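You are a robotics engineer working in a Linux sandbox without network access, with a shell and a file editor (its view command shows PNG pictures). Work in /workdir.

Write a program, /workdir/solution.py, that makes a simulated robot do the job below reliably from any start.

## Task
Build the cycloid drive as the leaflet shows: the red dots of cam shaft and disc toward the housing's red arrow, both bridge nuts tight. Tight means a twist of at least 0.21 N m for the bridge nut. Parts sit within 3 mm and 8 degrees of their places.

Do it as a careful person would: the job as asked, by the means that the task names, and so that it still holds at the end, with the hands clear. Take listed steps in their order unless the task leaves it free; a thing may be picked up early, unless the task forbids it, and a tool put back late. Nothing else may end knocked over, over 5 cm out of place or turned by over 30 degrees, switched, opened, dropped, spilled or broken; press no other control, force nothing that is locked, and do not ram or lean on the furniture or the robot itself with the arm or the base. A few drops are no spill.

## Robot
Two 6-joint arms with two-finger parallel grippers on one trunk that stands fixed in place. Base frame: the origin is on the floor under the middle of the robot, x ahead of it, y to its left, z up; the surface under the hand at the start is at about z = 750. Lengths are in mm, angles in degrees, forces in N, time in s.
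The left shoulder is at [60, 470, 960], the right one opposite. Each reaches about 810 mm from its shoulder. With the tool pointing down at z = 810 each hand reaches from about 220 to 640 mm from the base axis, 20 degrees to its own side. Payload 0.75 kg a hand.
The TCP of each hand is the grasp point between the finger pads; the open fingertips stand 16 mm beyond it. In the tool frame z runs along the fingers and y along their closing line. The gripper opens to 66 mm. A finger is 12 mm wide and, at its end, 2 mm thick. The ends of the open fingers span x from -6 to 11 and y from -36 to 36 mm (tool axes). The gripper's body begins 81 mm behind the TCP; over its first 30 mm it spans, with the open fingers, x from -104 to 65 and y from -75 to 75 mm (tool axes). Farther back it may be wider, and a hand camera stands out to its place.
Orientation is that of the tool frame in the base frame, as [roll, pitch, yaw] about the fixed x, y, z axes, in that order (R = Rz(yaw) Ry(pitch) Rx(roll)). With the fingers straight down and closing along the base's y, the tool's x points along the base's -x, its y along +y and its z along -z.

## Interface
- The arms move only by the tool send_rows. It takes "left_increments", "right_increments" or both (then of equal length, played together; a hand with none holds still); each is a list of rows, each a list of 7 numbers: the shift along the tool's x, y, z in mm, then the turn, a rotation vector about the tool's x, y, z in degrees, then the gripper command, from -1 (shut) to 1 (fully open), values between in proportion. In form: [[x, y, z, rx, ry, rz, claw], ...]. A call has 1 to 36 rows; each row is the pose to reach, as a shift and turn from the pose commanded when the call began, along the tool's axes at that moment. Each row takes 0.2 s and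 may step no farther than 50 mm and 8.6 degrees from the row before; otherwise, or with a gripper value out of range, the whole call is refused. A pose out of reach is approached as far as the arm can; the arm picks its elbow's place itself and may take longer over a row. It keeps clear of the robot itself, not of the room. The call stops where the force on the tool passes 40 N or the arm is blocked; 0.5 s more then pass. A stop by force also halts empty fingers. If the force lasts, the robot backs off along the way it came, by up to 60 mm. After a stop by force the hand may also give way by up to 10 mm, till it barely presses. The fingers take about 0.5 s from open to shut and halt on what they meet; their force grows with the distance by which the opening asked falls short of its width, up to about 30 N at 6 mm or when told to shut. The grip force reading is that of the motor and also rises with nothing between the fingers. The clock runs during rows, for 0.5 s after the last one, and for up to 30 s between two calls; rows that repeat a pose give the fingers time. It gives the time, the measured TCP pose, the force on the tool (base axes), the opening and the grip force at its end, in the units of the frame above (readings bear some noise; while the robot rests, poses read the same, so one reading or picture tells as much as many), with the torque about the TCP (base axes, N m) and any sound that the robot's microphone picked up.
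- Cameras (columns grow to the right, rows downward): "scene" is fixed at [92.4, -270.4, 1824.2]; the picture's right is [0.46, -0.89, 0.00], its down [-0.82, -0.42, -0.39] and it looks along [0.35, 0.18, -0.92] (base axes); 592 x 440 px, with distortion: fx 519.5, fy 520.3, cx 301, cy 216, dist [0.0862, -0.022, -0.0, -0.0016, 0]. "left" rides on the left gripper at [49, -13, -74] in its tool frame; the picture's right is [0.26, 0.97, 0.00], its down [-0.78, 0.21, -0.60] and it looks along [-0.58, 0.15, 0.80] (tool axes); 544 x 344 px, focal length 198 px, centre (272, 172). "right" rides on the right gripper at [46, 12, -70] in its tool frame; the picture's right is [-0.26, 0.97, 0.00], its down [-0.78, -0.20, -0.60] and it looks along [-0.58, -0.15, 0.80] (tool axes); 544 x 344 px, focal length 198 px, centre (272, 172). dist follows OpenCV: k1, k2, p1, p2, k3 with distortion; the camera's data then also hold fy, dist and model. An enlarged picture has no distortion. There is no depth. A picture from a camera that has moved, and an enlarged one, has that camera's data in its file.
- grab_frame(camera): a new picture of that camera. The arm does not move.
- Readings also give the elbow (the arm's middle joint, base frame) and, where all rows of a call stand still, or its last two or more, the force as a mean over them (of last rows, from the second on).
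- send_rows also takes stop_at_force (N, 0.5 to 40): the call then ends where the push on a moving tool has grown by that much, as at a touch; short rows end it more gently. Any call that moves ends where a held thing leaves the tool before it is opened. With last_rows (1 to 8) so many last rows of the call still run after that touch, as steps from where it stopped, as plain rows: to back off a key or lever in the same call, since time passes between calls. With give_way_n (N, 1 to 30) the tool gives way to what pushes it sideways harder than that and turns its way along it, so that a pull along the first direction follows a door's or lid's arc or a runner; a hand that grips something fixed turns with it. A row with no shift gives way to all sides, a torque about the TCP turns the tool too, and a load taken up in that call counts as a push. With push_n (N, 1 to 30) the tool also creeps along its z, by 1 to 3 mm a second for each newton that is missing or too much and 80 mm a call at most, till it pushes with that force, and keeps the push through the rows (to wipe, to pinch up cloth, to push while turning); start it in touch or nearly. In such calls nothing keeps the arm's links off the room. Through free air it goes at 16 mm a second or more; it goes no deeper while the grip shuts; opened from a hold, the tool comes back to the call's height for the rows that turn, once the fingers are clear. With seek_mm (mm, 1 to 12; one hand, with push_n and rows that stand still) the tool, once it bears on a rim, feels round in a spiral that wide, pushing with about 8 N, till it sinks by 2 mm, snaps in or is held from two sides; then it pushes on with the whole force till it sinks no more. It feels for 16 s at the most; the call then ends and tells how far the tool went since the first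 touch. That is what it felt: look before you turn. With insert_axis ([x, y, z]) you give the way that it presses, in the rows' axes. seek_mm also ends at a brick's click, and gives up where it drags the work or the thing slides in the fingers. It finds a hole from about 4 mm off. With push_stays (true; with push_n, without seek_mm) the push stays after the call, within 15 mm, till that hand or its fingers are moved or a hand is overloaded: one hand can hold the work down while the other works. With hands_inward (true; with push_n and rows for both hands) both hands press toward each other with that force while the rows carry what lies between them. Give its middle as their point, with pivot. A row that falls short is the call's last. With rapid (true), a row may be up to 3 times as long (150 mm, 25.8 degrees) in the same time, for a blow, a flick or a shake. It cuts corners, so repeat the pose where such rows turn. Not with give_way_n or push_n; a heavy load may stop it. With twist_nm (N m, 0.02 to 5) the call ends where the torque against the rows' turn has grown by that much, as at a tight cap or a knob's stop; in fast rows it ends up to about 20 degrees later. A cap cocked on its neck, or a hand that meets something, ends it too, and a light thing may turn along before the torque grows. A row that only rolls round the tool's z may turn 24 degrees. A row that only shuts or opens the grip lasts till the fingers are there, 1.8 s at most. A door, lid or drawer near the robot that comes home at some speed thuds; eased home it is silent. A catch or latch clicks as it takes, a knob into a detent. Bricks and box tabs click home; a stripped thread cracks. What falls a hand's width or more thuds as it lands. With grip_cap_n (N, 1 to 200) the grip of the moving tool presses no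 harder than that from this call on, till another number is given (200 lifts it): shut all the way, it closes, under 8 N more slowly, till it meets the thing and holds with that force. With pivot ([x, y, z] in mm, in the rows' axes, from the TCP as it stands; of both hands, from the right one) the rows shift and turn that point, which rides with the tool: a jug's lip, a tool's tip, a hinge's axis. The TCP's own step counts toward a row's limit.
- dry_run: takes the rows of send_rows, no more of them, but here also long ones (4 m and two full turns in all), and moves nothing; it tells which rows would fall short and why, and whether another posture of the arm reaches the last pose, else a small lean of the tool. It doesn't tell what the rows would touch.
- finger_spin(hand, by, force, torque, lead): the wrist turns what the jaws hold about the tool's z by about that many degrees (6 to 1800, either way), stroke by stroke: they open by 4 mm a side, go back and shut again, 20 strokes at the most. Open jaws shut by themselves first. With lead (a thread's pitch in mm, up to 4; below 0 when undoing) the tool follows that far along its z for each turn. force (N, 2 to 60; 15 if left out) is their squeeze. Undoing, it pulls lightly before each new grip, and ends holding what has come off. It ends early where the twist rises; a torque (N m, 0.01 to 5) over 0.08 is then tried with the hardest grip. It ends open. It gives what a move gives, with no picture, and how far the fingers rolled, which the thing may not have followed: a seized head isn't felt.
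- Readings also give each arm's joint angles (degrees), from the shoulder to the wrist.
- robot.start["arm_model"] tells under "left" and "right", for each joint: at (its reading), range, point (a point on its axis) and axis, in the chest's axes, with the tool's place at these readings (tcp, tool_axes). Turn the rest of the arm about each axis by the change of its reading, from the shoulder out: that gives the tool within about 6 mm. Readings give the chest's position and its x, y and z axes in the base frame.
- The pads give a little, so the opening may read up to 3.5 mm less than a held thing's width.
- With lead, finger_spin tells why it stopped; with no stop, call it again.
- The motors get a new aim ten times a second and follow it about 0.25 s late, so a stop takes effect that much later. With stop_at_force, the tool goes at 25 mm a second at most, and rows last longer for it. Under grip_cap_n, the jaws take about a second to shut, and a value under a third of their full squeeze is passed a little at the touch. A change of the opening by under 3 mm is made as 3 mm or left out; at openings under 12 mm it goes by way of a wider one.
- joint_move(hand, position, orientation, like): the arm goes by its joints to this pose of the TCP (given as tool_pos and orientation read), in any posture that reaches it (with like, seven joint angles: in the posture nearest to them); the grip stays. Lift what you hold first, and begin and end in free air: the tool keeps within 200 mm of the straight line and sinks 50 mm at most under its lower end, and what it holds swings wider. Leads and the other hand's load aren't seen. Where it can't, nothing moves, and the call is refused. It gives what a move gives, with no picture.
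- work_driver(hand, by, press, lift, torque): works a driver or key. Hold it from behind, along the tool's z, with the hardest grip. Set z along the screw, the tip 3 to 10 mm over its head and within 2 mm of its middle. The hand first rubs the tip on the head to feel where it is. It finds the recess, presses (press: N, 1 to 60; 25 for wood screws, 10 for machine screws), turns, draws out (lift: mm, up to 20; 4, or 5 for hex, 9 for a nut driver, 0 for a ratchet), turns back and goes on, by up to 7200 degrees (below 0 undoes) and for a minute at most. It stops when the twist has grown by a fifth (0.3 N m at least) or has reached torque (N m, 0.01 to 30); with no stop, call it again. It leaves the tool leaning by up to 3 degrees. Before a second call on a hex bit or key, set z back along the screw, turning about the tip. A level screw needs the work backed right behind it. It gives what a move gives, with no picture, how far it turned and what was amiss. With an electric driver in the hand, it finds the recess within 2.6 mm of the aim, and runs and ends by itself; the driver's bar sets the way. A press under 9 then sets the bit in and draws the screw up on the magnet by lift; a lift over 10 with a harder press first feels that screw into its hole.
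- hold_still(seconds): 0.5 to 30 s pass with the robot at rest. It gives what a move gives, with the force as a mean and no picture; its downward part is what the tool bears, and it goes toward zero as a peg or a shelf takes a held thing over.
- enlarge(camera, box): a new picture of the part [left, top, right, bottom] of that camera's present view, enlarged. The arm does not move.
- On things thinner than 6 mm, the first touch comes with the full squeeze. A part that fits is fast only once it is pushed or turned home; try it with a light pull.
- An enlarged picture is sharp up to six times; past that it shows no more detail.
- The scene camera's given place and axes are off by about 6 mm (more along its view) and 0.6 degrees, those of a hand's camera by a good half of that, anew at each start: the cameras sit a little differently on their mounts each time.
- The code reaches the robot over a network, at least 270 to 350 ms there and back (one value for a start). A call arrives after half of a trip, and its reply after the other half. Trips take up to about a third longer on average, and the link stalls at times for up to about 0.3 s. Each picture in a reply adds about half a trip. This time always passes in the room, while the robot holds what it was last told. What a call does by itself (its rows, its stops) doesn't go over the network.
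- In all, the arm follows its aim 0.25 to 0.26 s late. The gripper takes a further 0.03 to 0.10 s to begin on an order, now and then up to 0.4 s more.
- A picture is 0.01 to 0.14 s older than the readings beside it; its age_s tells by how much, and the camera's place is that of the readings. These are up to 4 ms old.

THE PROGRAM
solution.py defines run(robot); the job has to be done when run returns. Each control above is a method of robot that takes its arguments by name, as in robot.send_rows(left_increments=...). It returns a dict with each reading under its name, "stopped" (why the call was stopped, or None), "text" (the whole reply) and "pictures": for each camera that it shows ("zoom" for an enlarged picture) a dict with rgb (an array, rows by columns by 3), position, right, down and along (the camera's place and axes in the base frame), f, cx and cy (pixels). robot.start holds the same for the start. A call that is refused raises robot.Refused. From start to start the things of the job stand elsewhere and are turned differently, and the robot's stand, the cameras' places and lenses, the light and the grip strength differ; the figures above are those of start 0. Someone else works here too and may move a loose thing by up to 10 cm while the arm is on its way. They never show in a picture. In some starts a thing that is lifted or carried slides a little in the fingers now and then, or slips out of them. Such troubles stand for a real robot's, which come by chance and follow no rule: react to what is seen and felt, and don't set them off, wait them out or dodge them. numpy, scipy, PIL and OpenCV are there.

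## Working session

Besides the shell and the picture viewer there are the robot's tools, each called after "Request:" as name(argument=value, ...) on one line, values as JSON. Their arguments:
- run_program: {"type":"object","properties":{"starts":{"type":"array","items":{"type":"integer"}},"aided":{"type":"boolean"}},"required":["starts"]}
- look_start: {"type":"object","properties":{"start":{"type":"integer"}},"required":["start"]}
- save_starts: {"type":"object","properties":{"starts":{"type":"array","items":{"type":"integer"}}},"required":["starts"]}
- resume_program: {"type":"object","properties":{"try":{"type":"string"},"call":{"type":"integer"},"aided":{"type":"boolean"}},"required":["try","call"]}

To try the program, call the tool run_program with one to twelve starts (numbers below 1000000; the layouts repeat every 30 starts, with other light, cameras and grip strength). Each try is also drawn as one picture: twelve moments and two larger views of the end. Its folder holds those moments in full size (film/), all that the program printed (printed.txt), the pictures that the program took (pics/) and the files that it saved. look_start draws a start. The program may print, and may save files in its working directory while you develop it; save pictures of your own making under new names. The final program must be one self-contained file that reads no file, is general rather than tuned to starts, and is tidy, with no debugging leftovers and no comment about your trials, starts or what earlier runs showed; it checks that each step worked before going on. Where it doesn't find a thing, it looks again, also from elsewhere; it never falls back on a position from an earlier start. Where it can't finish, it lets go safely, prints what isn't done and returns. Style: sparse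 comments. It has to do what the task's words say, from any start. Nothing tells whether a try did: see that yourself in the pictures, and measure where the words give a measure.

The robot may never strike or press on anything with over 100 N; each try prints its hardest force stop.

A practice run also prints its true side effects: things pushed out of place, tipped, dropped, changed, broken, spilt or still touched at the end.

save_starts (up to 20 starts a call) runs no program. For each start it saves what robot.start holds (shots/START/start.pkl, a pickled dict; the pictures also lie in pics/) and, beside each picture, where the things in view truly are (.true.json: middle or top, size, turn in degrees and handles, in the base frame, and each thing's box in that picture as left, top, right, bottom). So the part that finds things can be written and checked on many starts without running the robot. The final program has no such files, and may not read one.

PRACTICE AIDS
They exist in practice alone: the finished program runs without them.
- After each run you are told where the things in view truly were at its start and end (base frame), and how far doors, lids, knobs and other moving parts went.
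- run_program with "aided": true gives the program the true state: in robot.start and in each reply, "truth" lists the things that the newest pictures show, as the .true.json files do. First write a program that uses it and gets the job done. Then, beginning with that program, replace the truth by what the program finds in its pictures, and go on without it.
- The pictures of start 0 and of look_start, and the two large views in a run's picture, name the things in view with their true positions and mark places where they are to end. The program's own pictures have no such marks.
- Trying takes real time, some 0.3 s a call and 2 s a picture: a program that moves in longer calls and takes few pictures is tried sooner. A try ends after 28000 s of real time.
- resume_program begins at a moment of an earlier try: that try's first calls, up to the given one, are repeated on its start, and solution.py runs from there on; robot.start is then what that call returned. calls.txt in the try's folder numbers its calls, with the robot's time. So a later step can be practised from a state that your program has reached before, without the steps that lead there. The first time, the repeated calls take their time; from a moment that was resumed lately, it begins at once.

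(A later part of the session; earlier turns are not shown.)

Request:
run_program(starts=[140,141,142,143,144,145,146,147,148,149,150,151])

```text
start 140: the program ran to its end; ended at 2546 s after 1252 calls; force stops 0; side effects: none; picture: runs/050_start140/film.png
truly, at the start (base frame, mm): drive housing middle [318.0, -152.0, 786.0], turned 60.0 degrees; ring pin middle [343.0, 252.0, 771.0], turned 174.0 degrees; ring pin middle [400.0, 146.0, 771.0], turned 161.0 degrees; ring pin middle [376.0, 269.0, 763.0], turned -53.0 degrees; ring pin middle [441.0, 271.0, 763.0], turned -84.0 degrees; ring pin middle [204.0, 227.0, 756.0], turned 101.0 degrees; ring pin middle [359.0, 90.0, 771.0], turned 11.0 degrees; ring pin middle [244.0, 160.0, 771.0], turned -15.0 degrees; ring pin middle [333.0, 103.0, 771.0], turned -4.0 degrees; ring pin middle [287.0, 136.0, 771.0], turned 111.0 degrees; cam shaft middle [195.0, 39.0, 759.0], turned 116.0 degrees; bronze bush middle [459.0, 28.0, 768.0], turned 65.0 degrees; lobed disc middle [307.0, -379.0, 768.0], turned -12.0 degrees; output flange middle [325.0, -497.0, 779.0], turned -67.0 degrees; bridge plate middle [430.0, -421.0, 770.0], turned -82.0 degrees; bridge nut middle [288.0, 269.0, 759.0], turned 3.0 degrees
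truly, at the end (base frame, mm): drive housing middle [317.0, -153.0, 786.0], turned 59.0 degrees; ring pin middle [273.0, -145.0, 781.0], turned -53.0 degrees; ring pin middle [318.0, -108.0, 781.0], turned 127.0 degrees; ring pin middle [277.0, -175.0, 781.0], turned 48.0 degrees; ring pin middle [289.0, -119.0, 781.0], turned -131.0 degrees; ring pin middle [301.0, -195.0, 781.0], turned -19.0 degrees; ring pin middle [356.0, -176.0, 781.0], turned -61.0 degrees; ring pin middle [332.0, -196.0, 781.0], turned -21.0 degrees; cam shaft middle [319.0, -155.0, 796.0], turned 59.0 degrees; bronze bush middle [319.0, -155.0, 786.0], turned 61.0 degrees; lobed disc middle [319.0, -156.0, 786.0], turned 59.0 degrees; output flange middle [316.0, -154.0, 799.0], turned -31.0 degrees; bridge plate middle [317.0, -154.0, 807.0], turned 59.0 degrees; bridge nut middle [352.0, -95.0, 820.0], turned 67.0 degrees; bridge nut middle [282.0, -212.0, 820.0], turned -119.0 degrees; kitting board middle [360.0, -431.0, 757.0], turned -82.0 degrees
The drive is built and both nuts are tight.

start 141: the program ran to its end; ended at 2875 s after 1467 calls; force stops 3, the hardest at 40 N; side effects: none; picture: runs/050_start141/film.png
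truly, at the start (base frame, mm): drive housing middle [297.0, -68.0, 786.0], turned -108.0 degrees; ring pin middle [452.0, 245.0, 771.0], turned -53.0 degrees; ring pin middle [281.0, 209.0, 771.0], turned -167.0 degrees; ring pin middle [257.0, 374.0, 756.0], turned 15.0 degrees; ring pin middle [409.0, 201.0, 771.0], turned 179.0 degrees; ring pin middle [386.0, 238.0, 771.0], turned 135.0 degrees; ring pin middle [357.0, 216.0, 771.0], turned 1.0 degrees; ring pin middle [348.0, 374.0, 756.0], turned -9.0 degrees; ring pin middle [248.0, 297.0, 771.0], turned -93.0 degrees; ring pin middle [317.0, 359.0, 771.0], turned -179.0 degrees; cam shaft middle [315.0, 134.0, 786.0], turned 80.0 degrees; bronze bush middle [381.0, 113.0, 765.0], turned -111.0 degrees; lobed disc middle [308.0, -237.0, 768.0], turned -172.0 degrees; output flange middle [288.0, -422.0, 779.0], turned 97.0 degrees; bridge plate middle [435.0, -326.0, 770.0], turned -91.0 degrees; bridge nut middle [395.0, 369.0, 759.0], turned -93.0 degrees
truly, at the end (base frame, mm): drive housing middle [297.0, -69.0, 786.0], turned -108.0 degrees; ring pin middle [343.0, -67.0, 781.0], turned -76.0 degrees; ring pin middle [304.0, -24.0, 781.0], turned 115.0 degrees; ring pin middle [333.0, -96.0, 781.0], turned 139.0 degrees; ring pin middle [276.0, -109.0, 781.0], turned 169.0 degrees; ring pin middle [255.0, -86.0, 781.0], turned 87.0 degrees; ring pin middle [254.0, -55.0, 781.0], turned -30.0 degrees; ring pin middle [307.0, -113.0, 781.0], turned -123.0 degrees; ring pin middle [274.0, -30.0, 781.0], turned -112.0 degrees; ring pin middle [331.0, -38.0, 781.0], turned 148.0 degrees; cam shaft middle [295.0, -68.0, 796.0], turned -109.0 degrees; bronze bush middle [295.0, -68.0, 786.0], turned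 -151.0 degrees; lobed disc middle [295.0, -68.0, 786.0], turned -106.0 degrees; output flange middle [297.0, -69.0, 799.0], turned -107.0 degrees; bridge plate middle [297.0, -69.0, 807.0], turned -108.0 degrees; bridge nut middle [277.0, -133.0, 820.0], turned -49.0 degrees
The drive is built and both nuts are tight.

start 142: the program ran to its end; ended at 2037 s after 1018 calls; force stops 0; side effects: none; picture: runs/050_start142/film.png
truly, at the start (base frame, mm): drive housing middle [292.0, -39.0, 786.0], turned 146.0 degrees; ring pin middle [326.0, 324.0, 771.0], turned 177.0 degrees; ring pin middle [277.0, 212.0, 771.0], turned 106.0 degrees; ring pin middle [359.0, 344.0, 771.0], turned -74.0 degrees; ring pin middle [391.0, 192.0, 771.0], turned -176.0 degrees; ring pin middle [275.0, 338.0, 771.0], turned 23.0 degrees; ring pin middle [389.0, 387.0, 756.0], turned -171.0 degrees; ring pin middle [337.0, 207.0, 771.0], turned 67.0 degrees; ring pin middle [440.0, 346.0, 771.0], turned 124.0 degrees; ring pin middle [346.0, 283.0, 771.0], turned -67.0 degrees; cam shaft middle [450.0, 175.0, 786.0], turned -63.0 degrees; bronze bush middle [328.0, 166.0, 768.0], turned -119.0 degrees; lobed disc middle [301.0, -219.0, 766.0], turned -88.0 degrees; output flange middle [295.0, -416.0, 779.0], turned -125.0 degrees; bridge plate middle [431.0, -348.0, 770.0], turned -87.0 degrees; bridge nut middle [264.0, 296.0, 765.0], turned -106.0 degrees
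truly, at the end (base frame, mm): drive housing middle [292.0, -41.0, 786.0], turned 145.0 degrees; ring pin middle [287.0, 4.0, 781.0], turned 149.0 degrees; ring pin middle [247.0, -37.0, 781.0], turned -144.0 degrees; ring pin middle [333.0, -60.0, 781.0], turned 173.0 degrees; ring pin middle [317.0, -4.0, 781.0], turned -10.0 degrees; ring pin middle [311.0, -81.0, 781.0], turned 171.0 degrees; ring pin middle [280.0, -84.0, 781.0], turned 73.0 degrees; ring pin middle [335.0, -29.0, 781.0], turned -102.0 degrees; cam shaft middle [293.0, -38.0, 796.0], turned 146.0 degrees; lobed disc middle [293.0, -38.0, 786.0], turned 145.0 degrees; output flange middle [291.0, -41.0, 799.0], turned -35.0 degrees; bridge plate middle [291.0, -41.0, 807.0], turned -35.0 degrees; bridge nut middle [348.0, -79.0, 820.0], turned 132.0 degrees; kitting board middle [361.0, -352.0, 757.0], turned -87.0 degrees; table scale tare button middle [444.0, 620.0, 769.0], slid to -0.0 (shut 0.0, open 2.0); grey plug middle [228.0, -670.0, 765.0], turned -90.0 degrees
truly, parts that move: table scale tare button slides from 0 (shut) to 2 (open) mm: -0 at the start, -0 to -0 on the way, -0 at the end
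The drive is built and both nuts are tight.

start 143: the program ran to its end; ended at 2200 s after 1105 calls; force stops 0; side effects: none; picture: runs/050_start143/film.png
truly, at the start (base frame, mm): drive housing middle [405.0, -15.0, 786.0], turned -128.0 degrees; ring pin middle [438.0, 335.0, 771.0], turned -137.0 degrees; ring pin middle [459.0, 276.0, 771.0], turned -146.0 degrees; ring pin middle [391.0, 425.0, 763.0], turned 91.0 degrees; ring pin middle [406.0, 362.0, 771.0], turned -81.0 degrees; ring pin middle [382.0, 266.0, 771.0], turned 109.0 degrees; ring pin middle [349.0, 409.0, 771.0], turned 141.0 degrees; ring pin middle [464.0, 242.0, 771.0], turned 93.0 degrees; ring pin middle [334.0, 352.0, 771.0], turned 154.0 degrees; ring pin middle [363.0, 237.0, 771.0], turned 108.0 degrees; cam shaft middle [317.0, 220.0, 778.0], turned 106.0 degrees; bronze bush middle [317.0, 313.0, 764.0], turned -100.0 degrees; lobed disc middle [337.0, -214.0, 768.0], turned 54.0 degrees; output flange middle [385.0, -335.0, 779.0], turned -86.0 degrees; bridge plate middle [510.0, -299.0, 770.0], turned -101.0 degrees; bridge nut middle [441.0, 420.0, 759.0], turned -10.0 degrees
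truly, at the end (base frame, mm): drive housing middle [405.0, -13.0, 786.0], turned -127.0 degrees; ring pin middle [448.0, -27.0, 781.0], turned -174.0 degrees; ring pin middle [399.0, -58.0, 781.0], turned -171.0 degrees; ring pin middle [395.0, 30.0, 781.0], turned -117.0 degrees; ring pin middle [360.0, -16.0, 781.0], turned 90.0 degrees; ring pin middle [369.0, 14.0, 781.0], turned 98.0 degrees; ring pin middle [425.0, 26.0, 781.0], turned -165.0 degrees; ring pin middle [429.0, -51.0, 781.0], turned 117.0 degrees; cam shaft middle [402.0, -12.0, 796.0], turned -124.0 degrees; bronze bush middle [402.0, -12.0, 786.0], turned 40.0 degrees; lobed disc middle [402.0, -12.0, 786.0], turned -128.0 degrees; output flange middle [405.0, -14.0, 799.0], turned -37.0 degrees; bridge plate middle [405.0, -14.0, 807.0], turned -127.0 degrees; bridge nut middle [364.0, -67.0, 820.0], turned -74.0 degrees; bridge nut middle [446.0, 41.0, 820.0], turned 31.0 degrees; grey plug middle [328.0, -620.0, 765.0], turned -90.0 degrees
The drive is built and both nuts are tight.

start 144: the program ran to its end; ended at 1826 s after 948 calls; force stops 0; side effects: none; picture: runs/050_start144/film.png
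truly, at the start (base frame, mm): drive housing middle [346.0, -97.0, 786.0], turned -17.0 degrees; ring pin middle [336.0, 197.0, 771.0], turned -55.0 degrees; ring pin middle [241.0, 109.0, 771.0], turned -63.0 degrees; ring pin middle [405.0, 260.0, 771.0], turned 89.0 degrees; ring pin middle [331.0, 113.0, 771.0], turned -113.0 degrees; ring pin middle [246.0, 143.0, 771.0], turned 39.0 degrees; ring pin middle [336.0, 147.0, 771.0], turned 57.0 degrees; ring pin middle [374.0, 210.0, 771.0], turned -45.0 degrees; ring pin middle [442.0, 252.0, 771.0], turned 123.0 degrees; ring pin middle [236.0, 259.0, 771.0], turned -153.0 degrees; cam shaft middle [426.0, 72.0, 786.0], turned 167.0 degrees; bronze bush middle [477.0, 208.0, 765.0], turned -84.0 degrees; lobed disc middle [229.0, -336.0, 766.0], turned -83.0 degrees; output flange middle [340.0, -515.0, 779.0], turned -100.0 degrees; bridge plate middle [430.0, -439.0, 770.0], turned -87.0 degrees; bridge nut middle [292.0, 254.0, 765.0], turned 3.0 degrees
truly, at the end (base frame, mm): drive housing middle [345.0, -97.0, 786.0], turned -19.0 degrees; ring pin middle [301.0, -90.0, 781.0], turned -44.0 degrees; ring pin middle [374.0, -62.0, 781.0], turned -51.0 degrees; ring pin middle [331.0, -140.0, 781.0], turned -95.0 degrees; ring pin middle [385.0, -118.0, 781.0], turned -131.0 degrees; ring pin middle [390.0, -89.0, 781.0], turned 39.0 degrees; ring pin middle [361.0, -139.0, 781.0], turned -93.0 degrees; ring pin middle [307.0, -120.0, 781.0], turned 89.0 degrees; ring pin middle [345.0, -52.0, 781.0], turned -171.0 degrees; cam shaft middle [344.0, -100.0, 796.0], turned -19.0 degrees; bronze bush middle [344.0, -100.0, 786.0], turned 155.0 degrees; lobed disc middle [344.0, -100.0, 786.0], turned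 -19.0 degrees; output flange middle [345.0, -97.0, 799.0], turned -19.0 degrees; bridge plate middle [345.0, -97.0, 807.0], turned 161.0 degrees; bridge nut middle [281.0, -75.0, 820.0], turned 13.0 degrees; bridge nut middle [410.0, -119.0, 820.0], turned -27.0 degrees
The drive is built and both nuts are tight.

start 145: the program ran to its end; ended at 1993 s after 1017 calls; force stops 1, the hardest at 41 N; side effects: none; picture: runs/050_start145/film.png
truly, at the start (base frame, mm): drive housing middle [387.0, 4.0, 786.0], turned -155.0 degrees; ring pin middle [289.0, 427.0, 756.0], turned 4.0 degrees; ring pin middle [502.0, 395.0, 771.0], turned 67.0 degrees; ring pin middle [326.0, 425.0, 763.0], turned -128.0 degrees; ring pin middle [258.0, 347.0, 756.0], turned 91.0 degrees; ring pin middle [483.0, 264.0, 771.0], turned 25.0 degrees; ring pin middle [346.0, 391.0, 771.0], turned -41.0 degrees; ring pin middle [287.0, 315.0, 771.0], turned -109.0 degrees; ring pin middle [472.0, 419.0, 763.0], turned 68.0 degrees; ring pin middle [281.0, 285.0, 771.0], turned 17.0 degrees; cam shaft middle [532.0, 269.0, 778.0], turned 3.0 degrees; bronze bush middle [399.0, 156.0, 764.0], turned 128.0 degrees; lobed disc middle [303.0, -184.0, 768.0], turned 59.0 degrees; output flange middle [381.0, -393.0, 779.0], turned 169.0 degrees; bridge plate middle [460.0, -293.0, 770.0], turned -85.0 degrees; bridge nut middle [337.0, 336.0, 765.0], turned -116.0 degrees
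truly, at the end (base frame, mm): drive housing middle [386.0, 6.0, 786.0], turned -155.0 degrees; ring pin middle [431.0, 1.0, 781.0], turned -88.0 degrees; ring pin middle [390.0, -39.0, 781.0], turned 15.0 degrees; ring pin middle [367.0, 46.0, 781.0], turned -167.0 degrees; ring pin middle [418.0, -26.0, 781.0], turned -70.0 degrees; ring pin middle [360.0, -32.0, 781.0], turned 7.0 degrees; ring pin middle [398.0, 49.0, 781.0], turned -77.0 degrees; ring pin middle [342.0, -6.0, 781.0], turned -28.0 degrees; ring pin middle [345.0, 25.0, 781.0], turned -19.0 degrees; cam shaft middle [384.0, 8.0, 796.0], turned -156.0 degrees; bronze bush middle [385.0, 8.0, 786.0], turned 112.0 degrees; lobed disc middle [384.0, 8.0, 786.0], turned -156.0 degrees; output flange middle [386.0, 6.0, 799.0], turned -155.0 degrees; bridge plate middle [386.0, 6.0, 807.0], turned -155.0 degrees; bridge nut middle [324.0, -23.0, 820.0], turned -28.0 degrees; bridge nut middle [447.0, 34.0, 820.0], turned 97.0 degrees
The drive is built and both nuts are tight.

start 146: the program ran to its end; ended at 2266 s after 1146 calls; force stops 0; side effects: none; picture: runs/050_start146/film.png
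truly, at the start (base frame, mm): drive housing middle [398.0, -10.0, 786.0], turned -1.0 degrees; ring pin middle [298.0, 288.0, 771.0], turned -135.0 degrees; ring pin middle [416.0, 367.0, 771.0], turned 167.0 degrees; ring pin middle [286.0, 250.0, 771.0], turned 164.0 degrees; ring pin middle [481.0, 303.0, 771.0], turned 48.0 degrees; ring pin middle [387.0, 341.0, 771.0], turned -40.0 degrees; ring pin middle [421.0, 423.0, 756.0], turned -2.0 degrees; ring pin middle [497.0, 426.0, 756.0], turned 179.0 degrees; ring pin middle [258.0, 368.0, 756.0], turned 90.0 degrees; ring pin middle [348.0, 256.0, 771.0], turned 173.0 degrees; cam shaft middle [266.0, 185.0, 778.0], turned 152.0 degrees; bronze bush middle [399.0, 219.0, 768.0], turned 164.0 degrees; lobed disc middle [359.0, -157.0, 766.0], turned 121.0 degrees; output flange middle [345.0, -366.0, 779.0], turned -140.0 degrees; bridge plate middle [489.0, -283.0, 770.0], turned -86.0 degrees; bridge nut middle [389.0, 271.0, 765.0], turned 36.0 degrees
truly, at the end (base frame, mm): drive housing middle [395.0, -15.0, 786.0], turned -4.0 degrees; ring pin middle [383.0, 28.0, 781.0], turned -154.0 degrees; ring pin middle [436.0, 4.0, 781.0], turned 137.0 degrees; ring pin middle [358.0, 10.0, 781.0], turned 149.0 degrees; ring pin middle [364.0, -47.0, 781.0], turned 14.0 degrees; ring pin middle [414.0, 26.0, 781.0], turned -59.0 degrees; ring pin middle [439.0, -26.0, 781.0], turned 4.0 degrees; ring pin middle [422.0, -52.0, 781.0], turned -134.0 degrees; ring pin middle [351.0, -20.0, 781.0], turned -162.0 degrees; cam shaft middle [395.0, -18.0, 796.0], turned -5.0 degrees; bronze bush middle [395.0, -18.0, 786.0], turned 141.0 degrees; lobed disc middle [395.0, -18.0, 786.0], turned -5.0 degrees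; output flange middle [396.0, -15.0, 799.0], turned -94.0 degrees; bridge plate middle [396.0, -15.0, 807.0], turned 176.0 degrees; bridge nut middle [328.0, -10.0, 820.0], turned 99.0 degrees; bridge nut middle [463.0, -20.0, 820.0], turned 12.0 degrees
The drive is built and both nuts are tight.

start 147: the program ran to its end; ended at 2086 s after 1086 calls; force stops 0; side effects: none; picture: runs/050_start147/film.png
truly, at the start (base frame, mm): drive housing middle [322.0, -118.0, 786.0], turned 0.0 degrees; ring pin middle [477.0, 275.0, 763.0], turned 122.0 degrees; ring pin middle [336.0, 205.0, 771.0], turned 90.0 degrees; ring pin middle [288.0, 199.0, 771.0], turned 73.0 degrees; ring pin middle [262.0, 246.0, 756.0], turned -90.0 degrees; ring pin middle [423.0, 123.0, 771.0], turned 77.0 degrees; ring pin middle [287.0, 274.0, 763.0], turned -84.0 degrees; ring pin middle [311.0, 88.0, 771.0], turned -176.0 degrees; ring pin middle [304.0, 231.0, 771.0], turned -18.0 degrees; ring pin middle [361.0, 235.0, 771.0], turned -159.0 degrees; cam shaft middle [552.0, 31.0, 759.0], turned -89.0 degrees; bronze bush middle [533.0, 192.0, 764.0], turned -110.0 degrees; lobed disc middle [396.0, -341.0, 768.0], turned -93.0 degrees; output flange middle [332.0, -544.0, 779.0], turned 86.0 degrees; bridge plate middle [480.0, -463.0, 770.0], turned -92.0 degrees; bridge nut middle [379.0, 100.0, 765.0], turned 168.0 degrees
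truly, at the end (base frame, mm): drive housing middle [321.0, -121.0, 786.0], turned 1.0 degrees; ring pin middle [360.0, -98.0, 781.0], turned 90.0 degrees; ring pin middle [305.0, -79.0, 781.0], turned 75.0 degrees; ring pin middle [350.0, -155.0, 781.0], turned -151.0 degrees; ring pin middle [277.0, -129.0, 781.0], turned 91.0 degrees; ring pin middle [336.0, -79.0, 781.0], turned 48.0 degrees; ring pin middle [292.0, -156.0, 781.0], turned 38.0 degrees; ring pin middle [282.0, -99.0, 781.0], turned -175.0 degrees; ring pin middle [321.0, -166.0, 781.0], turned -32.0 degrees; ring pin middle [365.0, -128.0, 781.0], turned 156.0 degrees; bronze bush middle [321.0, -125.0, 786.0], turned -149.0 degrees; lobed disc middle [321.0, -125.0, 786.0], turned 0.0 degrees; output flange middle [321.0, -121.0, 799.0], turned -179.0 degrees; bridge plate middle [321.0, -122.0, 807.0], turned -179.0 degrees; bridge nut middle [389.0, -120.0, 820.0], turned -112.0 degrees; bridge nut middle [253.0, -122.0, 820.0], turned -14.0 degrees
The drive is built and both nuts are tight.

start 148: the program ran to its end; ended at 2058 s after 1040 calls; force stops 0; side effects: none; picture: runs/050_start148/film.png
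truly, at the start (base frame, mm): drive housing middle [298.0, -51.0, 786.0], turned -104.0 degrees; ring pin middle [313.0, 245.0, 771.0], turned -11.0 degrees; ring pin middle [419.0, 215.0, 771.0], turned 121.0 degrees; ring pin middle [409.0, 354.0, 771.0], turned -124.0 degrees; ring pin middle [451.0, 258.0, 771.0], turned 150.0 degrees; ring pin middle [265.0, 385.0, 756.0], turned 161.0 degrees; ring pin middle [421.0, 186.0, 771.0], turned 141.0 degrees; ring pin middle [288.0, 356.0, 771.0], turned -149.0 degrees; ring pin middle [246.0, 230.0, 771.0], turned -21.0 degrees; ring pin middle [223.0, 284.0, 763.0], turned 123.0 degrees; cam shaft middle [516.0, 231.0, 759.0], turned -91.0 degrees; bronze bush middle [482.0, 329.0, 764.0], turned 77.0 degrees; lobed disc middle [243.0, -244.0, 766.0], turned 176.0 degrees; output flange middle [292.0, -350.0, 779.0], turned 114.0 degrees; bridge plate middle [426.0, -378.0, 770.0], turned -91.0 degrees; bridge nut middle [395.0, 299.0, 765.0], turned -159.0 degrees
truly, at the end (base frame, mm): drive housing middle [297.0, -51.0, 786.0], turned -104.0 degrees; ring pin middle [253.0, -40.0, 781.0], turned -39.0 degrees; ring pin middle [342.0, -46.0, 781.0], turned 108.0 degrees; ring pin middle [300.0, -6.0, 781.0], turned 134.0 degrees; ring pin middle [257.0, -71.0, 781.0], turned 109.0 degrees; ring pin middle [310.0, -94.0, 781.0], turned -69.0 degrees; ring pin middle [279.0, -92.0, 781.0], turned 113.0 degrees; ring pin middle [270.0, -14.0, 781.0], turned 169.0 degrees; ring pin middle [335.0, -76.0, 781.0], turned -116.0 degrees; cam shaft middle [294.0, -50.0, 796.0], turned -104.0 degrees; bronze bush middle [294.0, -50.0, 786.0], turned -67.0 degrees; lobed disc middle [294.0, -51.0, 786.0], turned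 -104.0 degrees; output flange middle [297.0, -51.0, 799.0], turned 167.0 degrees; bridge plate middle [297.0, -51.0, 807.0], turned -104.0 degrees; bridge nut middle [313.0, 15.0, 820.0], turned -60.0 degrees; bridge nut middle [281.0, -117.0, 820.0], turned -136.0 degrees
The drive is built and both nuts are tight.

start 149: the program ran to its end; ended at 1902 s after 1004 calls; force stops 0; side effects: none; picture: runs/050_start149/film.png
truly, at the start (base frame, mm): drive housing middle [375.0, -87.0, 786.0], turned -18.0 degrees; ring pin middle [422.0, 371.0, 763.0], turned 14.0 degrees; ring pin middle [285.0, 374.0, 763.0], turned 14.0 degrees; ring pin middle [454.0, 255.0, 771.0], turned 115.0 degrees; ring pin middle [463.0, 379.0, 756.0], turned 4.0 degrees; ring pin middle [494.0, 373.0, 763.0], turned -73.0 degrees; ring pin middle [416.0, 246.0, 771.0], turned 173.0 degrees; ring pin middle [349.0, 359.0, 771.0], turned 134.0 degrees; ring pin middle [488.0, 197.0, 771.0], turned 149.0 degrees; ring pin middle [387.0, 373.0, 756.0], turned 0.0 degrees; cam shaft middle [511.0, 108.0, 778.0], turned 92.0 degrees; bronze bush middle [528.0, 253.0, 765.0], turned -97.0 degrees; lobed disc middle [349.0, -256.0, 768.0], turned 50.0 degrees; output flange middle [336.0, -414.0, 779.0], turned -3.0 degrees; bridge plate middle [471.0, -342.0, 770.0], turned -98.0 degrees; bridge nut middle [483.0, 300.0, 765.0], turned -90.0 degrees
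truly, at the end (base frame, mm): drive housing middle [375.0, -87.0, 786.0], turned -21.0 degrees; ring pin middle [346.0, -52.0, 781.0], turned -51.0 degrees; ring pin middle [419.0, -80.0, 781.0], turned 125.0 degrees; ring pin middle [375.0, -43.0, 781.0], turned 79.0 degrees; ring pin middle [389.0, -130.0, 781.0], turned -59.0 degrees; ring pin middle [404.0, -54.0, 781.0], turned -122.0 degrees; ring pin middle [331.0, -79.0, 781.0], turned 167.0 degrees; ring pin middle [358.0, -130.0, 781.0], turned -85.0 degrees; ring pin middle [335.0, -110.0, 781.0], turned 114.0 degrees; ring pin middle [413.0, -110.0, 781.0], turned 70.0 degrees; cam shaft middle [374.0, -90.0, 796.0], turned -22.0 degrees; bronze bush middle [374.0, -90.0, 786.0], turned 117.0 degrees; lobed disc middle [373.0, -90.0, 786.0], turned -20.0 degrees; output flange middle [375.0, -87.0, 799.0], turned 70.0 degrees; bridge plate middle [374.0, -87.0, 807.0], turned 160.0 degrees; bridge nut middle [438.0, -112.0, 820.0], turned -4.0 degrees
The drive is built and both nuts are tight.

start 150: the program ran to its end; ended at 2052 s after 1038 calls; force stops 0; side effects: none; picture: runs/050_start150/film.png
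truly, at the start (base frame, mm): drive housing middle [417.0, -135.0, 786.0], turned 105.0 degrees; ring pin middle [338.0, 223.0, 771.0], turned 4.0 degrees; ring pin middle [370.0, 236.0, 771.0], turned 165.0 degrees; ring pin middle [317.0, 99.0, 756.0], turned 90.0 degrees; ring pin middle [390.0, 181.0, 771.0], turned 94.0 degrees; ring pin middle [551.0, 241.0, 771.0], turned -51.0 degrees; ring pin middle [364.0, 193.0, 771.0], turned 157.0 degrees; ring pin middle [533.0, 150.0, 771.0], turned -48.0 degrees; ring pin middle [486.0, 133.0, 771.0], turned -25.0 degrees; ring pin middle [485.0, 287.0, 756.0], turned -41.0 degrees; cam shaft middle [582.0, 11.0, 778.0], turned -148.0 degrees; bronze bush middle [321.0, 23.0, 764.0], turned 68.0 degrees; lobed disc middle [440.0, -310.0, 767.0], turned 47.0 degrees; output flange middle [426.0, -539.0, 779.0], turned 78.0 degrees; bridge plate middle [524.0, -442.0, 770.0], turned -95.0 degrees; bridge nut middle [432.0, 121.0, 765.0], turned 123.0 degrees
truly, at the end (base frame, mm): drive housing middle [415.0, -137.0, 786.0], turned 105.0 degrees; ring pin middle [441.0, -100.0, 781.0], turned 119.0 degrees; ring pin middle [434.0, -178.0, 781.0], turned 150.0 degrees; ring pin middle [459.0, -125.0, 781.0], turned 126.0 degrees; ring pin middle [378.0, -163.0, 781.0], turned 79.0 degrees; ring pin middle [411.0, -92.0, 781.0], turned -84.0 degrees; ring pin middle [403.0, -180.0, 781.0], turned 127.0 degrees; ring pin middle [370.0, -133.0, 781.0], turned -77.0 degrees; ring pin middle [383.0, -105.0, 781.0], turned -11.0 degrees; ring pin middle [456.0, -156.0, 781.0], turned -38.0 degrees; cam shaft middle [418.0, -136.0, 796.0], turned 106.0 degrees; bronze bush middle [418.0, -136.0, 786.0], turned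 25.0 degrees; lobed disc middle [418.0, -136.0, 786.0], turned 105.0 degrees; output flange middle [415.0, -137.0, 799.0], turned 105.0 degrees; bridge plate middle [415.0, -137.0, 807.0], turned -75.0 degrees; bridge nut middle [432.0, -203.0, 820.0], turned -158.0 degrees
The drive is built and both nuts are tight.

start 151: the program ran to its end; ended at 1992 s after 1004 calls; force stops 0; side effects: none; picture: runs/050_start151/film.png
truly, at the start (base frame, mm): drive housing middle [319.0, -23.0, 786.0], turned 32.0 degrees; ring pin middle [305.0, 189.0, 771.0], turned 20.0 degrees; ring pin middle [376.0, 291.0, 771.0], turned -170.0 degrees; ring pin middle [335.0, 377.0, 756.0], turned -5.0 degrees; ring pin middle [295.0, 374.0, 763.0], turned 26.0 degrees; ring pin middle [412.0, 278.0, 771.0], turned 144.0 degrees; ring pin middle [413.0, 322.0, 771.0], turned -167.0 degrees; ring pin middle [296.0, 312.0, 771.0], turned -64.0 degrees; ring pin middle [464.0, 367.0, 763.0], turned -117.0 degrees; ring pin middle [366.0, 208.0, 771.0], turned 176.0 degrees; cam shaft middle [468.0, 79.0, 759.0], turned -175.0 degrees; bronze bush middle [491.0, 169.0, 768.0], turned -78.0 degrees; lobed disc middle [338.0, -241.0, 767.0], turned -135.0 degrees; output flange middle [357.0, -431.0, 779.0], turned -82.0 degrees; bridge plate middle [478.0, -385.0, 770.0], turned -97.0 degrees; bridge nut middle [472.0, 299.0, 765.0], turned -113.0 degrees
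truly, at the end (base frame, mm): drive housing middle [317.0, -19.0, 786.0], turned 33.0 degrees; ring pin middle [281.0, 9.0, 781.0], turned 162.0 degrees; ring pin middle [341.0, -57.0, 781.0], turned 120.0 degrees; ring pin middle [272.0, -21.0, 781.0], turned -16.0 degrees; ring pin middle [337.0, 21.0, 781.0], turned 116.0 degrees; ring pin middle [283.0, -49.0, 781.0], turned 65.0 degrees; ring pin middle [307.0, 25.0, 781.0], turned -91.0 degrees; ring pin middle [359.0, -33.0, 781.0], turned -160.0 degrees; ring pin middle [311.0, -64.0, 781.0], turned 158.0 degrees; cam shaft middle [318.0, -22.0, 796.0], turned 33.0 degrees; bronze bush middle [319.0, -21.0, 786.0], turned -109.0 degrees; lobed disc middle [318.0, -21.0, 786.0], turned 33.0 degrees; output flange middle [317.0, -19.0, 799.0], turned -58.0 degrees; bridge plate middle [317.0, -19.0, 807.0], turned -147.0 degrees; bridge nut middle [374.0, 18.0, 820.0], turned -5.0 degrees; bridge nut middle [259.0, -56.0, 820.0], turned 3.0 degrees
The drive is built and both nuts are tight.
```

```bash
cd /workdir; ls; ls src; wc src/*; cat build.py; cat sl.py; ls runs | tail -15
```

```text
__pycache__
an1.py
an2.py
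an3.py
an4.py
build.py
c1.py
c2.py
c3.py
cal.pkl
cal8.pkl
cal9.pkl
cases.pkl
cy.py
d9.py
dev.py
e1.py
e2.py
e2a.txt
e2b.txt
e3.py
e4.py
e5.py
e6.py
e7.py
ed.py
es.py
f.sh
f1.py
f2.pkl
f2.py
f3.py
f4.py
g1.py
g10.py
g11.py
g12.py
g13.py
g14.py
g15.py
g16.py
g2.py
g3.py
g4.py
g5.py
g6.py
g7.py
g8.py
g9.py
inhand.pkl
kin.py
lib.py
m1.py
m2.py
m3.py
m4.py
mats30.pkl
metro.py
mo.py
montage.py
off.py
pics
r.sh
runs
sh1.py
sh2.py
shots
sl.py
solution.py
src
src_bak1
src_bak2
src_bak3
src_bak4
src_bak5
src_bak6
src_bak7
src_bak8
st1.py
st2.py
start0
t1.py
t10.py
t11.py
t12.py
t13.py
t14.py
t15.py
t16.py
t2.py
t3.py
t4.py
t5.py
t6.py
t7.py
t8.py
t9.py
top.py
top.txt
tr.sh
trace.py
v
v1.py
v2.py
v3.py
v4.py
v5.py
why.py
10_geometry.py
20_parts.py
30_view.py
40_arm.py
45_survey.py
48_find.py
50_room.py
60_bench.py
70_plan.py
80_job.py
90_run.py
   200    771   6404 src/10_geometry.py
   209   1057   8494 src/20_parts.py
   207   1248  10169 src/30_view.py
   296   1747  14766 src/40_arm.py
    89    543   4344 src/45_survey.py
   295   2087  15460 src/48_find.py
   124    773   6048 src/50_room.py
   261   1522  13639 src/60_bench.py
   221   1718  13131 src/70_plan.py
   570   3019  26983 src/80_job.py
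    20     84    805 src/90_run.py
  2492  14569 120243 total
import glob,sys
s=''.join(open(f).read() for f in sorted(glob.glob('/workdir/src/*.py')))
open('/workdir/lib.py','w').write(s)
if sys.argv[1:]!=['-']:
    open('/workdir/solution.py','w').write(s+''.join(open(f).read() for f in sys.argv[1:]))
import glob,re,sys
for f in sorted(glob.glob('runs/0[34]*_start*/trace.txt')):
    L=open(f).read().split('\n'); kind=''; t0=0
    for i,l in enumerate(L):
        m=re.search(r' grip (left|right) (.*?) \[',l)
        if m: kind=m.group(2); t0=float(l.split()[0])
        if 'STOPPED' in l and 'left the tool' in l and not any('FORCED' in x for x in L[i:i+6]):
            fn=[re.search(r'(\w+) raised',x).group(1) for x in L[i+1:i+5] if ' raised' in x]
            print(f[5:-10],kind,round(float(l.split()[0])-t0),fn,re.search(r'row \d+',l).group(0))
049_start137
049_start96
049_start97
050_start140
050_start141
050_start142
050_start143
050_start144
050_start145
050_start146
050_start147
050_start148
050_start149
050_start150
050_start151
```

```bash
cd /workdir; sed -i 's#runs/0\[34\]\*_start#runs/05*_start#' sl.py; python3 sl.py; grep -n "STOPPED" runs/050_start141/trace.txt | cut -c1-260; echo; grep -n "STOPPED" runs/050_start145/trace.txt | cut -c1-260; cat r.sh tr.sh; cat trace.py
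```

```text
050_start140 cam shaft 3 ['insert'] row 9
050_start141 bush 3 ['insert'] row 7
050_start141 output flange 3 ['insert'] row 8
050_start141 bridge plate 2 ['insert'] row 7
050_start141 bridge nut 36 ['insert'] row 5
050_start142 bridge nut 4 ['set_down'] row 13
050_start143 bush 2 ['insert'] row 6
050_start143 bridge nut 4 ['set_down'] row 10
050_start146 bridge nut 4 ['insert'] row 10
402:  1334 #663 STOPPED send_rows stopped in row 7 (left hand): the held thing left the tool; the commanded pose is now the measured one
505:  1576 #795 STOPPED send_rows stopped in row 8 (right hand): the held thing left the tool; the commanded pose is now the measured one
563:  1762 #888 STOPPED send_rows stopped in row 8 (right hand): the force on the tool passed its limit at 40 N (the readings are from after the stop); the commanded pose is now the measured one
579:  1786 #901 STOPPED send_rows stopped in row 7 (right hand): the force on the tool passed its limit at 40 N (the readings are from after the stop); the commanded pose is now the measured one
595:  1811 #914 STOPPED send_rows stopped in row 8 (right hand): the force on the tool passed its limit at 40 N (the readings are from after the stop); the commanded pose is now the measured one
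718:  2042 #1039 STOPPED send_rows stopped in row 7 (right hand): the held thing left the tool; the commanded pose is now the measured one
780:  2202 #1124 STOPPED send_rows stopped in row 5 (left hand): the held thing left the tool; the commanded pose is now the measured one

395:   968 #491 STOPPED send_rows stopped in row 7 (right hand): the force on the tool passed its limit at 41 N (the readings are from after the stop); the commanded pose is now the measured one
#!/bin/bash
# r.sh run startpattern maxlines : compact recovery trace
awk -v p="$2" '$0~p{f=1} f' runs/$1/trace.txt | grep "FORCED\|study\|any_grip\| grip \(left\|right\)\|shove\|tumble\|set_down\|DONE\|collect.*(\|raised\|confirm False\|STOPPED\|  seat \|take_off" | grep -v "STOPPED.*left the tool\|raised Stopped('dropped" | sed 's/output flange/FL/; s/bridge plate/BR/; s/lobed disc/DI/; s/ d \[.*//; s/ F\[.*\] op/ op/; s/collect cpu [0-9]* //; s/  */ /g' | awk '{k=$0; sub(/^ *[0-9]+ #[0-9]+/,"",k); if(k!=last) print; last=k}' | cut -c1-${4:-120} | head -${3:-40}
#!/bin/bash
# tr.sh run from to
grep -v "jog\|see sight\|STATE\|line_up\|  held\|descend\|inspect True\|see locate\|  twist [0-9] \|best_stop" runs/$1/trace.txt | awk -v a=$2 -v b=$3 '$1>=a && $1<=b' | cut -c1-${4:-170}

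# ======== development harness ========
import sys, os, pickle, time, traceback
sys.path.insert(0,'/workdir')
np.set_printoptions(precision=2,suppress=True,linewidth=220)
LOG=open('trace.txt','w'); NOW=[0.0,0]; NK=[0]; TRUTH=[None]; KEEP=[False]
U=np.r_[1,1,1,DEG,DEG,DEG]
def say(*a): print(f'{NOW[0]:6.0f} #{NOW[1]}',*a,file=LOG,flush=True)
class Rec2:
    def __init__(s,robot):
        s._r=robot; s.start=robot.start; s.Refused=robot.Refused
        if 'left' not in s.start.get('pictures',{}) or 'right' not in s.start['pictures']: s.start=pickle.load(open('/workdir/shots/0/start.pkl','rb'))
    def __getattr__(s,name):
        def f(**kw):
            NOW[1]+=1
            r=getattr(s._r,name)(**kw); NOW[0]=r.get('time_s',NOW[0])
            tr={t['name']:t for t in r.get('truth',[]) or []}
            if 'drive housing' in tr: TRUTH[0]={n.split()[-1]:round(float(wrap((tr[n]['yaw']-tr['drive housing']['yaw'])*DEG)/DEG)) for n in('cam shaft','lobed disc','output flange') if n in tr}
            if r.get('stopped'): say('STOPPED',name,r['stopped'])
            for l in r.get('text','').split('\n'):
                if 'sound' in l.lower() or 'crack' in l or 'thud' in l or 'out of reach' in l: say('SOUND',l[:150])
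            return r
        return f
def keep(view,items,name):
    im=np.clip(255*(view.rgb/230.)**.7,0,255).astype(np.uint8)
    for sh,T,oth in items:
        P,_,_=view.contour(sh,T,oth)
        for u in view.project(P): cv2.circle(im,tuple(int(round(a*16)) for a in u),8,(0,255,0),-1,cv2.LINE_AA,4)
    cv2.imwrite(f'k{NK[0]:03d}_{name}.jpg',im[...,::-1]); NK[0]+=1
_sharpen=sharpen
def sharpen(thing,view,others=(),*a,**k):
    was=thing.pose; f=_sharpen(thing,view,others,*a,**k); who=sys._getframe(1).f_code.co_name
    if who=='<genexpr>': who='locate'
    if who not in('search_parts','scrutinise','survey','<listcomp>') and (who!='locate' or f.score>.45 or thing.kind is not SHAFT):
        say(f'  see {who} {thing.kind.name} k{NK[0]} sc {f.score:.2f} sh {f.share:.2f} d',gap(was,thing.pose)/U); keep(view,[(thing.shape,f.pose,others)],who)
    return f
_scr=scrutinise
def scrutinise(thing,views,others):
    was=thing.pose; s=_scr(thing,views,others); say(f'  study {thing.kind.name} k{NK[0]} n{len(views)} sc {s:.2f}',thing.middle,'lean',round(lean(thing.pose)/DEG,1),'d',gap(was,thing.pose)/U)
    for v in views: keep(v,[(thing.shape,_sharpen(Thing(thing.kind,thing.pose,1.5,.2*DEG),v,others).pose,others)],'study')
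    return s
_af=align_flange
def align_flange(fl,views,others):
    t=_af(fl,views,others); say('  flange yaw',round(yaw_of(fl.pose)/DEG,1),f'k{NK[0]}',np.round(t[::6]),t.max().round())
    for v in views:
        p=_sharpen(Thing(FLANGE,fl.pose,2,.2*DEG),v,others).pose; keep(v,[(flange_pins(),p,[(Shape().rod(36,17.3,22.3),p)])],'flange')
def wrapm(cls,name,fmt):
    f=getattr(cls,name)
    def g(*a,**k):
        try: r=f(*a,**k)
        except Exception as e: say(' ',name,'raised',repr(e)); raise
        say(' ',name,*fmt(r,*a,**k)); return r
    setattr(cls,name,g)
def st(a): return f"F{np.array(a.reply[a.side+'_ft_force']).round()} op{a.opening}"
def off(a,target):
    p=inverse(target)@a.tool@a.load.pose; return np.r_[(a.tool@a.load.pose)[:3,3]-target[:3,3],lean(p)/DEG,yaw_of(p)/DEG]
wrapm(Hands,'descend',lambda r,s,a,*x,**k:(r,st(a)))
wrapm(Hands,'enter',lambda r,s,a,t,g,d=0:(r,g,off(a,t)))
wrapm(Hands,'wiggle',lambda r,s,a:(st(a),))
wrapm(Hands,'press',lambda r,s,a,t:(r,off(a,t),st(a)))
wrapm(Hands,"mesh",lambda r,s,a,t,o:(r,off(a,t),st(a)))
wrapm(Hands,'start_thread',lambda r,s,a,t,u:(r,len(u),off(a,t),st(a)))
wrapm(Hands,'stroke',lambda r,s,a,q,tw:(r,len(q),np.array(tw[-4:]),'z',round(a.tool[2,3]-TABLE-PLATE-NUT_LEVEL-TIP,1),st(a)))
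_fo=Arm.follow
def follow(a,aims):
    _fo(a,aims)
    if a.twist>0.17 and a.opening<31: say('  twist',len(aims),round(a.twist,2),round((a.aim-a.joints)[5]/DEG,1),st(a))
Arm.follow=follow
wrapm(Hands,'grip_again',lambda r,s,a,t:(r,a.tool[:3,3]-t[0,:3,3],st(a)))
wrapm(Hands,'screw_down',lambda r,s,n:(r,))
wrapm(Hands,'insert',lambda r,s,a,p,seat:(r is not None,st(a)))
wrapm(Hands,'grip',lambda r,s,a,t,h,p=None:(a.side,t.kind.name,t.middle.round(),'lean',round(lean(t.pose)/DEG),'tilt',round(float(tilt_of(h))/DEG),None if r is None else gap(a.tool,r@h)/U,st(a)))
wrapm(Hands,'inspect',lambda r,s,a,o=():(r,carry(a.load.pose,Z*a.load.kind.level),a.load.pose[:3,2]))
wrapm(Hands,'set_down',lambda r,s,a,p,blind=0:(p[:3,3],round(lean(p)/DEG),blind))
wrapm(Hands,'locate',lambda r,s,p,h=None:(None if r is None else (r[:3,3]-p.pose[:3,3],round(lean(r)/DEG,1)),p.kind.name,'yaw',round(yaw_of(p.pose)/DEG,1),TRUTH[0] if p.kind is not PIN else ''))
wrapm(Hands,'twist',lambda r,s,p,an:(round(an/DEG),))
wrapm(Fitter,'install',lambda r,s,k,seats:('DONE',k.name,f'cpu {time.process_time():.0f}'))
wrapm(Fitter,'confirm',lambda r,s,*a:(r[0],))
wrapm(Hands,'level',lambda r,s,a,o,l:(r,round(lean(a.tool@a.load.pose)/DEG,1)))
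wrapm(Fitter,'take_off',lambda r,s,p:())
wrapm(Bench,'follow_housing',lambda r,s,a:(s.housing.pose[:3,3],yaw_of(s.housing.pose)/DEG))
wrapm(Bench,'search_near',lambda r,s,k,p:(k.name,p))
_bs=Plan.best_stop
def best_stop(s,a,*x):
    r=_bs(s,a,*x)
    if a.load: say('  best_stop',a.side,round(float(r[0]),1),'seat' if r[2] else 'spot',r[1][:3,3].round(),round(lean(r[1])/DEG))
    return r
Plan.best_stop=best_stop
wrapm(Plan,'any_grip',lambda r,s,t:(round(float(r.cost),1),r.arm.side,'width',r.width,'at',carry(r.hold,PAD).round(),'hand tilt',round(float(tilt_of(r.pose@r.hold))/DEG)))
_mr=Arm.may_reach
def may_reach(a,p):
    r=_mr(a,p)
    if not r: say('  BARRED',p[:3,3])
    return r
Arm.may_reach=may_reach
wrapm(Arm,'line_up',lambda r,a,p,pt:(carry(a.tool,pt)-carry(p,pt),'bend',round(a.joints[2]/DEG)))
wrapm(Hands,'seat',lambda r,s,a,t,*x:(r,off(a,t)))
_fh=fit_held
def fit_held(load,view,others=()):
    f=_fh(load,view,others)
    if f: say(f'  held {load.kind.name} k{NK[0]} sc {f.score:.2f} sh {f.share:.2f} d',gap(load.pose,f.pose)/U); keep(view,[(load.shape,f.pose,others)],'held')
    return f
wrapm(Bench,'sweep',lambda r,*a:(len(r),'views'))
wrapm(Bench,'search',lambda r,s,k:(k.name,))
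wrapm(Bench,'calibrate_arm',lambda r,s,a:(a.side,r,len(s.sightings),a.errors[:6]/DEG))
wrapm(Bench,'collect',lambda r,s,k,*a,**kw:(f'cpu {time.process_time():.0f}',[x.name for x in k],[(*t.middle.round().astype(int).tolist(),round(lean(t.pose)/DEG),round(float(getattr(t,'score',0)),2)) for x in k for t in s.loose if t.kind is x]))
_jog=Arm.jog
def jog(a,step,pace=4.0):
    was=a.joints; _jog(a,step,pace)
    if a.load: say('      jog',sys._getframe(1).f_code.co_name,step/DEG,'got',(a.joints-was)/DEG,(a.tool@a.load.pose)[:3,3])
Arm.jog=jog
_pl=Arm.play
def play(a,rows):
    was=a.joints; r=_pl(a,rows); rep=np.array(a.reply[a.side+'_joint angles'])
    if sys._getframe(1).f_code.co_name=='send' and (np.abs(a.aim-a.joints).max()>5*DEG or abs(rep[5]-a.joints[4]/DEG)>1):
        say('ASTRAY',a.side,len(rows),'from',(was/DEG).round(),'aim',(a.aim/DEG).round(),'is',(a.joints/DEG).round(),'rep',rep,[l[:200] for l in a.reply['text'].split('\n') if not l.startswith(('left_','right_','chest','time'))])
    return r
Arm.play=play
KINDS={k.name:k for k in (HOUSING,MAT,STAND,PIN,SHAFT,BUSH,DISC,FLANGE,BRIDGE,NUT)}
def dump(f,name):
    b=f.bench; P=lambda L:[(t.kind.name,t.pose) for t in L]
    pickle.dump(dict(call=NOW[1],housing=b.housing.pose,mats=P(b.mats),loose=P(b.loose),fitted=P(b.fitted),extent=b.extent,busy=b.busy.side,rails=[p for _,p in b.rails],
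        arms={a.side:dict(errors=a.errors,aim=a.aim,ways=a.ways,claw=a.claw,given_mount=a.given_mount,joints=a.joints,load=a.load and (a.load.kind.name,a.load.pose),wide=(a.wide.focal,a.wide.centre)) for a in b.arms}),open(f'state_{name}.pkl','wb'))
    say('STATE',name)
def restore(b,path):
    d=pickle.load(open(path,'rb')); NOW[1]=d['call']; T=lambda L:[Thing(KINDS[n],p) for n,p in L]
    b.housing=Thing(HOUSING,d['housing']); b.mats=T(d['mats']); b.loose=T(d['loose']); b.fitted=T(d['fitted']); b.extent=d['extent']; b.rails=[(Shape().slab(32,60,-RAILS,0),p) for p in d['rails']]
    for a in b.arms:
        e=dict(d['arms'][a.side]); w=e.pop('wide'); a.wide=View(Image(np.zeros((344,544,3),np.uint8)),*w,np.eye(4)); a.__dict__.update(e); a.load=a.load and Thing(KINDS[a.load[0]],a.load[1])
        if a.side==d['busy']: b.busy=a
    for a in b.arms: a.read(a.robot.hold_still(seconds=0.5))
    return d
def truth(r,*names):
    return [(t['name'][-6:],t['centre'],t['yaw'],t['tilt'],{k:v for k,v in t.items() if k not in('name','centre','yaw','tilt','size','foot_top_z','box')}) for t in r.get('truth',[]) if any(n in t['name'] for n in names)]

def staged(name):
    f=getattr(Fitter,name)
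    def g(s): f(s); dump(s,name[4:])
    setattr(Fitter,name,g)
for n in ('pins','shaft','bush','disc','flange','bridge','nuts'): staged('fit_'+n)
_ft=Fitter.fetch
def fetch(s,kind,seats): dump(s,f'f{NOW[1]}'); return _ft(s,kind,seats)
Fitter.fetch=fetch
_run=run
def run(robot):
    try:
        R=Rec2(robot); _run(R); verdict(R)
    except Exception: say(traceback.format_exc()); print('CRASH',traceback.format_exc()[-300:])
def verdict(R):
    if 'truth' not in R.start: return
    r=R.grab_frame(camera='scene'); pickle.dump(r.get('truth'),open('end_truth.pkl','wb')); say('END',TRUTH[0])
def resume(robot,path,*names):
    f=Fitter(Rec2(robot)); restore(f.bench,path)
    try:
        for n in names: getattr(f,'fit_'+n)()
        f.withdraw()
    except Exception: say(traceback.format_exc()); print('FAILED',traceback.format_exc()[-300:])
wrapm(Hands,'tumble',lambda r,s,a:([(t.middle.round(),round(lean(t.pose)/DEG)) for t in s.lost.values()],'hand tilt',round(float(tilt_of(a.tool))/DEG),st(a)))
wrapm(Hands,'shove',lambda r,s,t:(r,t.kind.name,t.middle.round(),round(lean(t.pose)/DEG),'to',s.bench.busy.tool[:3,3].round(),st(s.bench.busy)))

_fb=fit_bar
def fit_bar(view,pose):
    f=_fb(view,pose)
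    pickle.dump((view.rgb,view.focal,view.centre,view.pose,pose,sys._getframe(1).f_locals['housing'],TRUTH[0]),open(f'bar_{NOW[1]}.pkl','wb'))
    if f: say(f'  bar k{NK[0]} sc {f.score:.2f} sh {f.share:.2f} scale {view.scale(carry(pose,BAR[0])):.1f} yaw',round(yaw_of(inverse(sys._getframe(1).f_locals['housing'])@f.pose)/DEG,1),'d',gap(pose,f.pose)/U,TRUTH[0]); keep(view,[(Shape(0.3).polygon(BAR),f.pose,[])],'bar')
    return f
```

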